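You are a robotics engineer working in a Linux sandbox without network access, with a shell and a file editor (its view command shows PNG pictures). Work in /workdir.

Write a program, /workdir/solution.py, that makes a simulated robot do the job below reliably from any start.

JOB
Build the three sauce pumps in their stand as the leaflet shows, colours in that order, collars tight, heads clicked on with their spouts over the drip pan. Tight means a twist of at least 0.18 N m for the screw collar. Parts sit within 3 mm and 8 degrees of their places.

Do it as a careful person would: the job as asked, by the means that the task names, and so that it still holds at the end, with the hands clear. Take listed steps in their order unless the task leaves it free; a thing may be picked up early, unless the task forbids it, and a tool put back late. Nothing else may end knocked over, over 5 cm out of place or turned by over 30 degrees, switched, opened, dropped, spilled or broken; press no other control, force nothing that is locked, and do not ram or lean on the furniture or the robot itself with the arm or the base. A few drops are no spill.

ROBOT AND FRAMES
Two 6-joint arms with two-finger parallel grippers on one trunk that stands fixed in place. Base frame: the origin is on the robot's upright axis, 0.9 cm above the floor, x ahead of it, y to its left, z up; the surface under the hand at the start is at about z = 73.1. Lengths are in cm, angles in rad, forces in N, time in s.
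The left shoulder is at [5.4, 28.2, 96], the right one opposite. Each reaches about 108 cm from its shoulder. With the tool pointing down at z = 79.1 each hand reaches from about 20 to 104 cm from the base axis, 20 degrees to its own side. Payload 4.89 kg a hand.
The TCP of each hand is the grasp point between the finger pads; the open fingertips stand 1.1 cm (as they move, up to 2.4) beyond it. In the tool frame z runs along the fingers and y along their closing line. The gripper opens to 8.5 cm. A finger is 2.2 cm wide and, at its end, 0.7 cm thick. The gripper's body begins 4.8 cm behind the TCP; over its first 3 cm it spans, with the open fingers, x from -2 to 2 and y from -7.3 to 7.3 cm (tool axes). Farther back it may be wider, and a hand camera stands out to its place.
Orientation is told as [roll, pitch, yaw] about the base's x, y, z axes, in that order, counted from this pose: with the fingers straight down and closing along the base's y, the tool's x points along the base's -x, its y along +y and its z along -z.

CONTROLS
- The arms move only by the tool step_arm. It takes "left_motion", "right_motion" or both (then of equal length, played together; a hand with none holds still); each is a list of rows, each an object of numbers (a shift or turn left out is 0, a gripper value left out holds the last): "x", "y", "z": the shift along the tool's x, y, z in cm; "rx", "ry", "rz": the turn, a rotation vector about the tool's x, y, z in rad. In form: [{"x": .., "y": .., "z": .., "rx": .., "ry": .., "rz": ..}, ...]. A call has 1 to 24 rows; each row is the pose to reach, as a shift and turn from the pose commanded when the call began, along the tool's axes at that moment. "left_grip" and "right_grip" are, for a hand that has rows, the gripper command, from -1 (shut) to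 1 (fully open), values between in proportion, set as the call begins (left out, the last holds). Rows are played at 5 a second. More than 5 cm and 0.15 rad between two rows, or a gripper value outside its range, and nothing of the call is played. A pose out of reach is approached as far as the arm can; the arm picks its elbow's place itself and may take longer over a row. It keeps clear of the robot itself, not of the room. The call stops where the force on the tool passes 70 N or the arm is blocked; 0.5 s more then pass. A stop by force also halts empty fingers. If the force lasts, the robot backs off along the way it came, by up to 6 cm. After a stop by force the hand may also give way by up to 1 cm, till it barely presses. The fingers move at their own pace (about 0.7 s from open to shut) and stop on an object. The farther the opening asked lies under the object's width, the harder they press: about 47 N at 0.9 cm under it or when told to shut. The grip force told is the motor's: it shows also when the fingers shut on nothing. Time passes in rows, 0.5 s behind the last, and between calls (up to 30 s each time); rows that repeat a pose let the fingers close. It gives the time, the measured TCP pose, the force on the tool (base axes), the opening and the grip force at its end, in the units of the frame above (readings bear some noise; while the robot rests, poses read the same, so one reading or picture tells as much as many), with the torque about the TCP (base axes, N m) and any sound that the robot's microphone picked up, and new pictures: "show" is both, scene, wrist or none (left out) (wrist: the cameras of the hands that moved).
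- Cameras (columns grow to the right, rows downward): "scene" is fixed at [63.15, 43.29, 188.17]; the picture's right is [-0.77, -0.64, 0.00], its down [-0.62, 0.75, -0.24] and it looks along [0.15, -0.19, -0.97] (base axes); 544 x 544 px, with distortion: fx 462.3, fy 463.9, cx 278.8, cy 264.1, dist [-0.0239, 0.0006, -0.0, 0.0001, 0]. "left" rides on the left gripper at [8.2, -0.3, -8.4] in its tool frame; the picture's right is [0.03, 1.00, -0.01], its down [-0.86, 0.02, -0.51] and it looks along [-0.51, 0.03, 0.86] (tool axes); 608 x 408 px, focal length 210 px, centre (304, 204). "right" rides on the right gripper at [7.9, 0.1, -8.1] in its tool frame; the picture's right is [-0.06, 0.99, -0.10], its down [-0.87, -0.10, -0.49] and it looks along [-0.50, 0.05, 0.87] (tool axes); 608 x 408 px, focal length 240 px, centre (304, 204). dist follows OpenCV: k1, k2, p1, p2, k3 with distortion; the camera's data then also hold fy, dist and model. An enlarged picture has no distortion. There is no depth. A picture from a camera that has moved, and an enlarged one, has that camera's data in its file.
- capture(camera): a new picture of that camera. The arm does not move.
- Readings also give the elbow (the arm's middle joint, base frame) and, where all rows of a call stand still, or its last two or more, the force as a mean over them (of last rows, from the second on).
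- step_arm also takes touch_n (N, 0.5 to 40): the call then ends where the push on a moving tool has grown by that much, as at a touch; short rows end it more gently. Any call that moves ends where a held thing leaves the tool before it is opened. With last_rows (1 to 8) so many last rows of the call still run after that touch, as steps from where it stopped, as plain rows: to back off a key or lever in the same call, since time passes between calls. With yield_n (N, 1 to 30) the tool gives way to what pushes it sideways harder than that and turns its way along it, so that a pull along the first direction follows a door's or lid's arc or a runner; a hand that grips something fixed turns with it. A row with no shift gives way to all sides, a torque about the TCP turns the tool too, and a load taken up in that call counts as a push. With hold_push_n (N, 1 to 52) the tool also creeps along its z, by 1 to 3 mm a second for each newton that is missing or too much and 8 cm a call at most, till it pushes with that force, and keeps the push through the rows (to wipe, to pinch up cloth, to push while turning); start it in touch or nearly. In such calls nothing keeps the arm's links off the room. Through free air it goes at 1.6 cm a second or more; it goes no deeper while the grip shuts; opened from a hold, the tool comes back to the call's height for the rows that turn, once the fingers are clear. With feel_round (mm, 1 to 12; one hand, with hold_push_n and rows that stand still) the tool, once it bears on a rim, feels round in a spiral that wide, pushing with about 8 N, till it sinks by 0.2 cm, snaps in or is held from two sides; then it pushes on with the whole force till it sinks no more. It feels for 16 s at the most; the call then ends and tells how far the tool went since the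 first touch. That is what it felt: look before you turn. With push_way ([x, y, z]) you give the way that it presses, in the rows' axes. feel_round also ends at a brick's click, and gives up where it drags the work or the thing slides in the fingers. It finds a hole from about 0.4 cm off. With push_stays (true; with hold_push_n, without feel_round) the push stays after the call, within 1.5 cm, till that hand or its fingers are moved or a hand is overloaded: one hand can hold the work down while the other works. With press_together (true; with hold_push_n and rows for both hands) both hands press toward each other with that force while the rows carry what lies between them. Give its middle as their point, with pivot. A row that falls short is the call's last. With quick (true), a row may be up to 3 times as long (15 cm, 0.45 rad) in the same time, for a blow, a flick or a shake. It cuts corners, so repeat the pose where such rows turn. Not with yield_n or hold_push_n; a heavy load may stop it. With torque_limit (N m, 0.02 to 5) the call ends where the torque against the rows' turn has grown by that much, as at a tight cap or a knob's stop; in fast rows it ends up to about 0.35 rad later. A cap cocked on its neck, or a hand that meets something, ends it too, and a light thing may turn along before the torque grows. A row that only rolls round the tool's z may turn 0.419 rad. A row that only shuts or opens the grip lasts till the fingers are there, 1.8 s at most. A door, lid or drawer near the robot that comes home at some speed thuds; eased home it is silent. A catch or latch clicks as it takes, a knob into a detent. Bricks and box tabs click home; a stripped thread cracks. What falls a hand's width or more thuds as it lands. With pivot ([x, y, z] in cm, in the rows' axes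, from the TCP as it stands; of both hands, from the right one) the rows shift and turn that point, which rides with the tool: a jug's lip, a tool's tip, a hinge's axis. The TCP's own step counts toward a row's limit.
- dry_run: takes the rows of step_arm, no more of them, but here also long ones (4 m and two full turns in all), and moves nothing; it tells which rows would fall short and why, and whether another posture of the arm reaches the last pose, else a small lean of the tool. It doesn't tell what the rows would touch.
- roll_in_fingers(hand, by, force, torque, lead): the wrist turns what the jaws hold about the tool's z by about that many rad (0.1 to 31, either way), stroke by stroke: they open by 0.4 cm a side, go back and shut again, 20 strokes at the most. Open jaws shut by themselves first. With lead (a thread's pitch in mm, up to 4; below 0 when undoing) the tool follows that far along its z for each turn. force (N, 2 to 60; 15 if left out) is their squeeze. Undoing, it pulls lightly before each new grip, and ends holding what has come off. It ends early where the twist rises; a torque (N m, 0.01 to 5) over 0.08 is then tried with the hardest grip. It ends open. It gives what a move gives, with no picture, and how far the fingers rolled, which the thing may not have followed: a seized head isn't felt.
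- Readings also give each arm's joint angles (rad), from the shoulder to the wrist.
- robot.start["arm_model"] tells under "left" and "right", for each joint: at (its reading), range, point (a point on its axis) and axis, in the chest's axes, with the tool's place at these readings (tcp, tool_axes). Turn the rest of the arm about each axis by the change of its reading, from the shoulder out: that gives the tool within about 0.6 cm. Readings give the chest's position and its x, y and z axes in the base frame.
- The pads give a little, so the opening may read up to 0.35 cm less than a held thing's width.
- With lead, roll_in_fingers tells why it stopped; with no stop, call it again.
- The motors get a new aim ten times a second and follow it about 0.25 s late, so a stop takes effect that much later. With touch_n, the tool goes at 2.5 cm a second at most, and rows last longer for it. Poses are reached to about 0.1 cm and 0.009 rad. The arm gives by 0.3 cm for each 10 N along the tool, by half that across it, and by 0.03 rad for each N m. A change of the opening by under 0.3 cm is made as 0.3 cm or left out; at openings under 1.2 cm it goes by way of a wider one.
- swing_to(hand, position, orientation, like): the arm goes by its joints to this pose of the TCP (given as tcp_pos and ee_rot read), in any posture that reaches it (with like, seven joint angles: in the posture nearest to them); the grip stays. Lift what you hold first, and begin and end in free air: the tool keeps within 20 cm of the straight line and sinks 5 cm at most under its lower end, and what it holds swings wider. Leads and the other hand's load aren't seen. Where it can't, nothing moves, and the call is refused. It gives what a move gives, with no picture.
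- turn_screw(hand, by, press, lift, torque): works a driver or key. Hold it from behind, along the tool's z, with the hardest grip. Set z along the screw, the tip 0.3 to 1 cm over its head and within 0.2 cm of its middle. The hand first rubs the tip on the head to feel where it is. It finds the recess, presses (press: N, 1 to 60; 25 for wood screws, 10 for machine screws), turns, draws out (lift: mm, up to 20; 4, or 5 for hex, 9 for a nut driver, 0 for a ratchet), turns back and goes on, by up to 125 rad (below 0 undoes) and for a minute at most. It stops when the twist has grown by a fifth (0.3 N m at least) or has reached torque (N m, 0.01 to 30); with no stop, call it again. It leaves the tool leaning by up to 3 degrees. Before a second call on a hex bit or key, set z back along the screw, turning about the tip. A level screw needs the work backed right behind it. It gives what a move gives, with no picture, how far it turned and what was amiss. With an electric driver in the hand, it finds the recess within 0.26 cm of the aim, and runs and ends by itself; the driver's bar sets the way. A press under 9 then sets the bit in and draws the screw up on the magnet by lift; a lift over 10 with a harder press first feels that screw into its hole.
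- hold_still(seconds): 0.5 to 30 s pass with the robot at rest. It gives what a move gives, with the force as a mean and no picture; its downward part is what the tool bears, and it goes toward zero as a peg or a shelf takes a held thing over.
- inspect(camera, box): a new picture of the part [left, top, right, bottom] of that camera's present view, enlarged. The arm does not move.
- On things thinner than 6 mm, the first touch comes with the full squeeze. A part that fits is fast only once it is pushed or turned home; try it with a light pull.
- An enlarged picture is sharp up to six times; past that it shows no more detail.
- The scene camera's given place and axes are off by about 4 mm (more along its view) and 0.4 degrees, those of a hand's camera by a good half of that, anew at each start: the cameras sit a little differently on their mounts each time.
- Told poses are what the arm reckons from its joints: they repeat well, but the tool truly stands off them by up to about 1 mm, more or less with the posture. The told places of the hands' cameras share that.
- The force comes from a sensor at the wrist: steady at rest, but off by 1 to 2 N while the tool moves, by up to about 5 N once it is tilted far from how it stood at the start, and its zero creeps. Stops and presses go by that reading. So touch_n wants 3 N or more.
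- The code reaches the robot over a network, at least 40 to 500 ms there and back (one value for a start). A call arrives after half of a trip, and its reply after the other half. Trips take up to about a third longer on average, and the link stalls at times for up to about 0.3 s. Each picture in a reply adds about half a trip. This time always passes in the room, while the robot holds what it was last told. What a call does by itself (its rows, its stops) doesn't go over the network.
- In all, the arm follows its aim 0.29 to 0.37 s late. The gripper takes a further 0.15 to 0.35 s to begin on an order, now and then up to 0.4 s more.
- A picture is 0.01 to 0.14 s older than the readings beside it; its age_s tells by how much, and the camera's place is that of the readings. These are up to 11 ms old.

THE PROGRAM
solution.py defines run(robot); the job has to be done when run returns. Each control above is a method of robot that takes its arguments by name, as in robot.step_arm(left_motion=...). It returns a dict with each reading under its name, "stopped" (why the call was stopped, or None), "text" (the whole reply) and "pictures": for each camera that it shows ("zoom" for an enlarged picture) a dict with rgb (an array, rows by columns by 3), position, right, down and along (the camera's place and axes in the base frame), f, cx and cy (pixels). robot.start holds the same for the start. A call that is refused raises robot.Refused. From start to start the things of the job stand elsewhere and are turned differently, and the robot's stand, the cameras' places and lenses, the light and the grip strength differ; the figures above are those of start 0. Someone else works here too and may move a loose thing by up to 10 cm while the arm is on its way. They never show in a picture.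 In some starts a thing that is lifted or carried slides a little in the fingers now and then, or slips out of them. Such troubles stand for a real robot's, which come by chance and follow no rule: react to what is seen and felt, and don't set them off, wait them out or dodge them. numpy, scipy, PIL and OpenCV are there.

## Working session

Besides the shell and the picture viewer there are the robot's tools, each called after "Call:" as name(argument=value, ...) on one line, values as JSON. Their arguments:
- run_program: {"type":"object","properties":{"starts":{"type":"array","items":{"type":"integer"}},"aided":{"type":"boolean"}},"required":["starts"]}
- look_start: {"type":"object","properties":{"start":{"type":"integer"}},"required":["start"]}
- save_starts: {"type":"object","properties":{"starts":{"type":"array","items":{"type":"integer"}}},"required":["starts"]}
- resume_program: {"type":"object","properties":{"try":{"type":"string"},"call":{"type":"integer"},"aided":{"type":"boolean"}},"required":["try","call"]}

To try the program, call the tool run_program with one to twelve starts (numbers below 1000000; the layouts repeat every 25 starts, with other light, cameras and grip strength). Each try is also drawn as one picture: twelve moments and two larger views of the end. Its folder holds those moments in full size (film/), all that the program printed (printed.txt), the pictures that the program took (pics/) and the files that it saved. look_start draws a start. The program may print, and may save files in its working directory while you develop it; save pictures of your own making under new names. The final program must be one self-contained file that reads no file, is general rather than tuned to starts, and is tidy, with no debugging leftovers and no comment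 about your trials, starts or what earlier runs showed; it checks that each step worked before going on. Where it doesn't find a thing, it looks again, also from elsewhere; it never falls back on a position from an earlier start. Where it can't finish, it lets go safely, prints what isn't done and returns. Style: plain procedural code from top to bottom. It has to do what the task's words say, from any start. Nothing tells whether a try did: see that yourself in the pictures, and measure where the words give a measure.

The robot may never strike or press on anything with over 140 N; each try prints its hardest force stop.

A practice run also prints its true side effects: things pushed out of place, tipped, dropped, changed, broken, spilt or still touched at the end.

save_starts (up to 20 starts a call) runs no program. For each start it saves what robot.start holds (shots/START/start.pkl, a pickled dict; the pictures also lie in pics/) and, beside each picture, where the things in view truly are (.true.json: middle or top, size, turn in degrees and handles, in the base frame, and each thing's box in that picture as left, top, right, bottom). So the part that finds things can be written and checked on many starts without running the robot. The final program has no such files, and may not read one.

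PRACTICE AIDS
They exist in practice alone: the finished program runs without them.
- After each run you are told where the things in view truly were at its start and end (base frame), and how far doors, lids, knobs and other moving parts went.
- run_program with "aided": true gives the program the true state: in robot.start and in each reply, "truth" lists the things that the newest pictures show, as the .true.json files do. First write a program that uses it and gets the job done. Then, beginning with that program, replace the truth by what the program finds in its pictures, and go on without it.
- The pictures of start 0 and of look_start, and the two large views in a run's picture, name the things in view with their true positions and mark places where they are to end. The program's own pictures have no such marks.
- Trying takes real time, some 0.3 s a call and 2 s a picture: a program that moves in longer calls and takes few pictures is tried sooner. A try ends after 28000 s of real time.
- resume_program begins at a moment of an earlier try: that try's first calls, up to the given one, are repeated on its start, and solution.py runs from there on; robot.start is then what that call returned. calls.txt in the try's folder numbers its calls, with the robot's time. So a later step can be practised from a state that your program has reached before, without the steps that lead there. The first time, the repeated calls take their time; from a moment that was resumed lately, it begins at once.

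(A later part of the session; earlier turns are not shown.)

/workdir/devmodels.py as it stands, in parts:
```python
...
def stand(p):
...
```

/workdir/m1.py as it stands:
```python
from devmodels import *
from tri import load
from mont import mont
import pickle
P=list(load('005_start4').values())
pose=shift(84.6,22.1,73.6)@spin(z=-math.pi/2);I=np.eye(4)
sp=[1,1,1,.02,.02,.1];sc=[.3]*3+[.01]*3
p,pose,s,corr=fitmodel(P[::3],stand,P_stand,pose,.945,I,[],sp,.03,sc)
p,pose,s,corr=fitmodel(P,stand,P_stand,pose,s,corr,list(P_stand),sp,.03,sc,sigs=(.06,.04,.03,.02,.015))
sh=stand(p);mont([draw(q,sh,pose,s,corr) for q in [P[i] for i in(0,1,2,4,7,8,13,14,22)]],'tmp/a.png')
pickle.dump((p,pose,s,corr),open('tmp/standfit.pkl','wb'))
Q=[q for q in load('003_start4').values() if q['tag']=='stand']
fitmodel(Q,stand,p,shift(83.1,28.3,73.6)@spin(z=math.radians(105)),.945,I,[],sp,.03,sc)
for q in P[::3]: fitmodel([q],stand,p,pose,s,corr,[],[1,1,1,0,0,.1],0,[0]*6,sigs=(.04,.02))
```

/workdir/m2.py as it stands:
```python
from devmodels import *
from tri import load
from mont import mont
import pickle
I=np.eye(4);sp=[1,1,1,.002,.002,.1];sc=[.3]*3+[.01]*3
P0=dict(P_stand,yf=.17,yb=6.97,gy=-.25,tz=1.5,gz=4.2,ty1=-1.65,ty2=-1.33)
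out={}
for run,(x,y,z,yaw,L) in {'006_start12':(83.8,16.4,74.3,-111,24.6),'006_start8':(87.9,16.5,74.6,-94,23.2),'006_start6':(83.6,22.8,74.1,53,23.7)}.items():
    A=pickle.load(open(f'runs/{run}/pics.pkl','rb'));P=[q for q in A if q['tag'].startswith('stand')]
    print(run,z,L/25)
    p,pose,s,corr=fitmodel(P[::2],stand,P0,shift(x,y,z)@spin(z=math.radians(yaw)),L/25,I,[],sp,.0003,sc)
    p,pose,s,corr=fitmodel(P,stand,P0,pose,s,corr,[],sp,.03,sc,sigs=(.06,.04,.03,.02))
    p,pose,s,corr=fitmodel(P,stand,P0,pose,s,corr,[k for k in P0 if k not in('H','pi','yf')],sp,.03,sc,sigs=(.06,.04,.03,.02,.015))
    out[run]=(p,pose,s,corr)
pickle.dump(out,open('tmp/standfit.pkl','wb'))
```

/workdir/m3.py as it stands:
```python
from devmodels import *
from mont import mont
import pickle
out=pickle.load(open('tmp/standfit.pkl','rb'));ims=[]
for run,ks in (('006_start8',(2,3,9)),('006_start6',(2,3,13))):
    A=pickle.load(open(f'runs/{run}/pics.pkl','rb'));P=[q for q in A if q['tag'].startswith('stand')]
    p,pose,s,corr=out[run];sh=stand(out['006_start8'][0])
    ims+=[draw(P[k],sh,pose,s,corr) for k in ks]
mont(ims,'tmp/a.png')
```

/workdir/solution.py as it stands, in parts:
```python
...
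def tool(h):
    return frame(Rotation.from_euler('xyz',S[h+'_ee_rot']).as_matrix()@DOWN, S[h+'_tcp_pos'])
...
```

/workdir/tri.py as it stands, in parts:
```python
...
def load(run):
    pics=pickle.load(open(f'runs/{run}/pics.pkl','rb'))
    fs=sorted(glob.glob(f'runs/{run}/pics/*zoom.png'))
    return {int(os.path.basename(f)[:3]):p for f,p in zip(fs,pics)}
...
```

View /workdir/tmp/a.png

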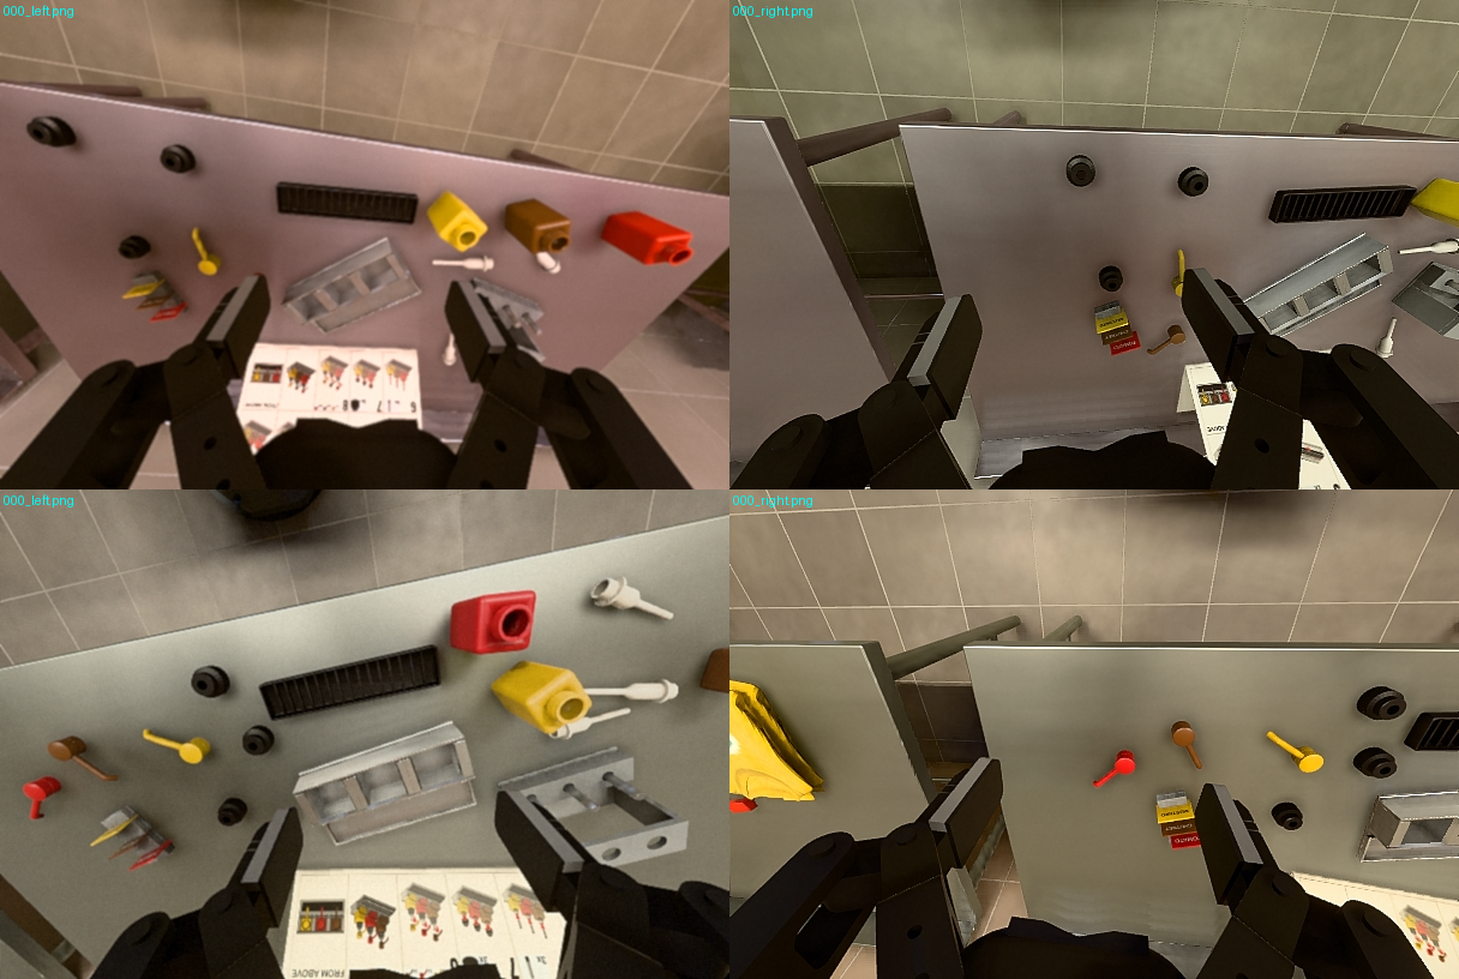

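```bash
cd /workdir && mkdir -p old && mv src/x*.py m1.py m2.py m3.py m4.py old/ && cat > src/00_head.py <<'EOF'
"""Build three sauce pumps in their stand, as the leaflet shows.

The hand cameras survey the table, and every thing is found by fitting the edges of its
shape to the pictures. The stand is set where both arms reach it. Each part is then looked
at again, picked up, measured in the fingers, put in under force control and checked.
Lengths are in cm, angles in rad, forces in N. A pose is a 4 x 4 matrix.
"""

import math
from functools import cache
from types import SimpleNamespace

import cv2
import numpy as np
from scipy.spatial import ConvexHull, cKDTree
from scipy.spatial.transform import Rotation
EOF
cat > src/10_frames.py <<'EOF'


# ----------------------------------------------------------------------------
# Frames
# ----------------------------------------------------------------------------

def frame(axes, place):
    pose = np.eye(4)
    pose[:3, :3], pose[:3, 3] = axes, place
    return pose


def shift(x=0.0, y=0.0, z=0.0):
    return frame(np.eye(3), (x, y, z))


def spin(x=0.0, y=0.0, z=0.0):
    """The pose that turns by this rotation vector."""
    return frame(cv2.Rodrigues(np.array([x, y, z], float))[0], (0, 0, 0))


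def turn_of(pose):
    """The rotation vector of a pose."""
    return Rotation.from_matrix(pose[:3, :3]).as_rotvec()


def inverse(pose):
    return frame(pose[:3, :3].T, -pose[:3, :3].T @ pose[:3, 3])


def apply(pose, points):
    return np.asarray(points, float) @ pose[:3, :3].T + pose[:3, 3]


def length(vector):
    return float(np.linalg.norm(vector))


def unit(vectors):
    return vectors / (np.linalg.norm(vectors, axis=-1, keepdims=True) + 1e-12)


def apart(one, two):
    """The distance and the angle between two poses."""
    return length(one[:3, 3] - two[:3, 3]), length(turn_of(inverse(one) @ two))


def turns(count):
    """So many even turns about z."""
    return np.array([spin(z=math.tau * k / count) for k in range(count)])


UP = np.array([0.0, 0.0, 1.0])
DOWN = spin(y=math.pi)
EOF
cat > src/30_arms.py <<'EOF'


# ----------------------------------------------------------------------------
# Arms: reach, bulk and plain moves
# ----------------------------------------------------------------------------

SHOULDER = np.array([6.0, 42.0, 96.0])
UPPER_ARM, FOREARM, WRIST, SIDE_STEP, TOOL = 42.5, 39.2, 10.0, 13.4, 24.2
OPEN = 8.5


def posture(hand, poses):
    """How the arm holds each tool pose: its angles, its stretch and where its joints are."""
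    shoulder = SHOULDER * (1, hand.side, 1)
    wrist = poses[..., :3, 3] - TOOL * poses[..., :3, 2]
    x, y, z = np.moveaxis(wrist - shoulder, -1, 0)
    out = np.sqrt(np.maximum(x * x + y * y - SIDE_STEP ** 2, 1.0))
    heading = np.arctan2(y, x) + np.arctan2(hand.side * SIDE_STEP, out)
    ahead = np.stack([np.cos(heading), np.sin(heading), 0 * heading], axis=-1)
    forward = np.einsum("...i,...ij->...j", ahead, poses[..., :3, :3])
    leftward = np.einsum("...i,...ij->...j", np.cross(UP, ahead), poses[..., :3, :3])
    pitch = np.arctan2(-forward[..., 2], -poses[..., 2, 2])
    lean = np.arcsin(np.clip(leftward[..., 2], -1, 1))
    roll = np.arctan2(-leftward[..., 0], leftward[..., 1])
    out, z = out - WRIST * np.cos(pitch), z + WRIST * np.sin(pitch)
    stretch = np.hypot(out, z)
    rise = np.arctan2(z, out) + np.arccos(np.clip(
        (UPPER_ARM ** 2 + stretch ** 2 - FOREARM ** 2) / (2 * UPPER_ARM * stretch), -1, 1))
    elbow = shoulder + UPPER_ARM * (np.cos(rise)[..., None] * ahead + np.sin(rise)[..., None] * UP)
    cuff = shoulder + out[..., None] * ahead + z[..., None] * UP
    knuckle = cuff - hand.side * SIDE_STEP * np.cross(UP, ahead)
    reached = (stretch > 28) & (stretch < 80.6) & (np.abs(roll) < 2.9) & (np.abs(lean) < 1.1)
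    return SimpleNamespace(angles=np.stack([heading, pitch, lean, roll], axis=-1), stretch=stretch,
                           joints=np.stack([elbow, cuff, knuckle, wrist], axis=-2), reached=reached)


def fingertip(opening):
    """How far the fingertips stand beyond the TCP."""
    return math.sqrt(5.715 ** 2 - (opening / 2 - 0.52) ** 2) - 3.21


def gripper_balls(opening):
    """Balls (x, y, z, radius) that fill the gripper and its camera, in the tool frame."""
    tip, half = fingertip(opening), opening / 2
    finger = [(x, half + 0.36, tip - back, 0.4)
              for x in (-0.75, 0, 0.75) for back in (0.36, 1.0, 1.8, 2.6, 3.4)]
    finger += [(x, half + 0.8, tip - back, 0.55) for x in (-0.55, 0.55) for back in (1.2, 2.1, 3.0)]
    finger += [(x, half + y, tip - back, 0.7)
               for x in (-1.3, 0, 1.3) for y, back in ((0.9, 4.2), (1.8, 4.6), (2.5, 5.1))]
    finger += [(0, half + 1.2, tip - 6.8, 2.2), (0, half / 2 + 2.8, -9.0, 2.4),
               (-1.6, 1.6, -8.4, 2.3), (1.6, 1.6, -8.4, 2.3)]
    body = [(0, 0, -back, 4.6) for back in (11, 14, 17, 20)]
    body += [(-4.4, 0, -11, 2.6), (8.4, 0, -10.2, 3.0), (5.5, 0, -13.5, 2.8)]
    return np.array(finger + [(x, -y, z, radius) for x, y, z, radius in finger] + body)


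def note(hand, reply):
    """Keep the readings of a reply."""
    name = hand.name
    axes = Rotation.from_euler("xyz", reply[f"{name}_ee_rot"]).as_matrix()
    hand.tool = frame(axes, reply[f"{name}_tcp_pos"]) @ DOWN
    hand.force = np.array(reply[f"{name}_contact_force"], float)
    hand.opening = min(reply[f"{name}_grip_width"], OPEN + 0.1)


def between(hand, start, end, step=4.5):
    """Poses along a straight line, turning the way that keeps the wrist in its range."""
    first, last = posture(hand, np.array([start, end])).angles
    count = max(1, math.ceil(apart(start, end)[0] / step))
    while True:
        poses = [start] + [
            frame(Rotation.from_euler("ZYX", angles[:3]).as_matrix(), place)
            @ spin(z=angles[3]) @ DOWN
            for angles, place in zip(np.linspace(first, last, count + 1)[1:],
                                     np.linspace(start[:3, 3], end[:3, 3], count + 1)[1:])]
        widest = max(apart(one, two)[1] for one, two in zip(poses, poses[1:]))
        if widest < 0.14:
            return poses[1:]
        count = math.ceil(count * widest / 0.135)


def play(hand, poses, opening=None, **guard):
    """Move through poses; tell whether the move ran to its end."""
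    if opening is not None:
        guard[f"{hand.name}_grip"] = float(np.clip(2 * opening / OPEN - 1, -1, 1))
    for first in range(0, len(poses), 24):
        batch = poses[first:first + 24]
        steps = [inverse(hand.aim) @ pose for pose in batch]
        rows = [dict(zip(("x", "y", "z", "rx", "ry", "rz"),
                         map(float, (*step[:3, 3], *turn_of(step))))) for step in steps]
        hand.reply = hand.robot.step_arm(**{f"{hand.name}_motion": rows}, **guard)
        note(hand, hand.reply)
        lag = inverse(batch[-1]) @ hand.tool
        distance, angle = apart(batch[-1], hand.tool)
        trust = 1.0 if hand.reply["stopped"] or distance > 0.12 or angle > 0.012 else 0.25
        hand.aim = batch[-1] @ shift(*trust * lag[:3, 3]) @ spin(*trust * turn_of(lag))
        if hand.reply["stopped"]:
            return False
    return True


def move(hand, pose, step=4.5, **guard):
    """Move straight to a pose and settle there."""
    return play(hand, between(hand, hand.aim, pose, step) + [pose], **guard)


def set_opening(hand, opening):
    """Drive the fingers to an opening and wait till they stand."""
    play(hand, [hand.aim] * 6, opening)
EOF
cat > src/x5.py <<'EOF'

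import pickle
def run(robot):
    out=[]
    hands=[]
    for name,side in(('left',1),('right',-1)):
        h=SimpleNamespace(robot=robot,name=name,side=side); note(h,robot.start); h.aim=h.tool; hands.append(h)
    def snap(h,tag,box=None):
        r=robot.inspect(camera=h.name,box=box) if box else robot.capture(camera=h.name)
        p=dict(r['pictures']['zoom' if box else h.name])
        if not out or tag=='fingers' and len(out)<2: print([k for k in r.keys()][:8],[k for k in p])
        p.update(tag=tag,hand=h.name,tool=h.tool,w=h.opening,truth=r.get('truth')); out.append(p)
    for h in hands:
        move(h,shift(50,45*h.side,110)@DOWN)
    for h,ys in zip(hands,((68,43,18),(-32,-6))):
        for x,tilt,z,yy in((68,0,110,ys),(86,0.25,106,ys[::-1])):
            for y in yy:
                T=shift(x,y,z)@spin(y=-tilt)@DOWN
                p=posture(h,T)
                if not p.reached: print('far',h.name,x,y,p.stretch)
                move(h,T); snap(h,'survey')
                if apart(T,h.tool)[0]>0.15: print('off',apart(T,h.tool))
                if x==68 and y==ys[0]:
                    snap(h,'fingers',[150,170,458,376])
                    set_opening(h,3.0); snap(h,'fingers',[220,180,388,292]); set_opening(h,8.5)
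        if h.name=='left':
            for y,yaw in((45,-0.5),(10,0.4)):
                T=shift(74,y,106)@spin(z=yaw)@spin(y=-0.7)@DOWN
                move(h,T); snap(h,'leaflet',[100,0,508,274])
        move(h,shift(50,45*h.side,110)@DOWN)
    pickle.dump(out,open('pics.pkl','wb'))
EOF
cat src/00_head.py src/10_frames.py src/30_arms.py src/x5.py > solution.py
python3 - <<'EOF'
exec(open('/workdir/solution.py').read())
for k in range(13):
    s=pickle.load(open(f'/workdir/shots/{k}/start.pkl','rb'))
    o=[]
    for name,side in(('left',1),('right',-1)):
        h=SimpleNamespace(name=name,side=side); note(h,s); p=posture(h,h.tool)
        o+=[h.tool[:3,3].round(0),(p.angles[0]+side*s[name+'_joint angles'][0]).round(3),(p.joints[0]-s[name+'_elbow']).round(1),s['pictures'][name]['f'],s['pictures'][name]['rgb'].shape[:2]]
        B=shift(80,10,90)@spin(.3,-.4,0)@spin(z=2)@DOWN
        assert apart(between(h,h.tool,B)[-1],B)[1]<1e-6
    print(k,*o)
print(posture(SimpleNamespace(side=-1),shift(86,-6,106)@spin(y=-.25)@DOWN).stretch)
EOF
```

```text
0 [ 64.  26. 106.] 0.001 [ 0.1  0.7 -0. ] 210.1 (408, 608) [ 58. -20. 106.] -0.001 [ 0.1 -0.7 -0.1] 240.3 (408, 608)
1 [ 61.  34. 100.] -0.0 [-0.   0.7 -0. ] 232.0 (408, 608) [ 54. -16. 100.] -0.001 [ 0.2 -0.7  0. ] 245.2 (408, 608)
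2 [ 55.  11. 108.] -0.0 [ 0.3  0.7 -0. ] 195.6 (408, 608) [ 60. -27. 101.] -0.001 [ 0.  -0.8 -0. ] 232.9 (408, 608)
3 [ 40.  60. 101.] -0.001 [-0.5  0.5  0. ] 199.8 (408, 608) [ 51. -23. 105.] -0.001 [ 0.1 -0.7  0. ] 230.4 (408, 608)
4 [ 68.  28. 100.] 0.0 [0.  0.7 0. ] 215.7 (408, 608) [ 61. -27. 103.] -0.001 [ 0.  -0.7 -0. ] 229.8 (408, 608)
5 [ 65.  23. 103.] 0.001 [ 0.1  0.6 -0. ] 245.0 (408, 608) [ 68. -33. 101.] 0.001 [-0.  -0.7  0. ] 222.3 (408, 608)
6 [ 54.  27. 108.] -0.0 [0.1 0.7 0. ] 198.5 (408, 608) [ 53. -17. 109.] -0.0 [ 0.2 -0.7 -0. ] 221.7 (408, 608)
7 [ 39.  63. 106.] -0.001 [-0.6  0.5 -0. ] 222.1 (408, 608) [ 56. -23. 107.] -0.0 [ 0.1 -0.7 -0. ] 224.6 (408, 608)
8 [ 61.  18. 110.] -0.0 [0.1 0.7 0.1] 235.9 (408, 608) [ 60. -41. 103.] 0.001 [-0.1 -0.7 -0.1] 230.7 (408, 608)
9 [ 41.  59. 101.] 0.001 [-0.5  0.4  0. ] 213.9 (408, 608) [ 64. -35. 101.] 0.0 [-0.  -0.7 -0. ] 225.0 (408, 608)
10 [ 52.  20. 106.] -0.0 [ 0.1  0.7 -0. ] 235.7 (408, 608) [ 60. -38. 104.] -0.0 [-0.1 -0.7 -0. ] 218.8 (408, 608)
11 [62. 15. 99.] -0.001 [0.1 0.7 0. ] 195.5 (408, 608) [ 63. -39. 107.] -0.0 [-0.1 -0.6  0. ] 206.2 (408, 608)
12 [ 65.  28. 106.] -0.0 [-0.   0.7 -0. ] 227.1 (408, 608) [ 52. -21. 108.] 0.0 [ 0.1 -0.7 -0. ] 235.2 (408, 608)
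77.95195490360118
```

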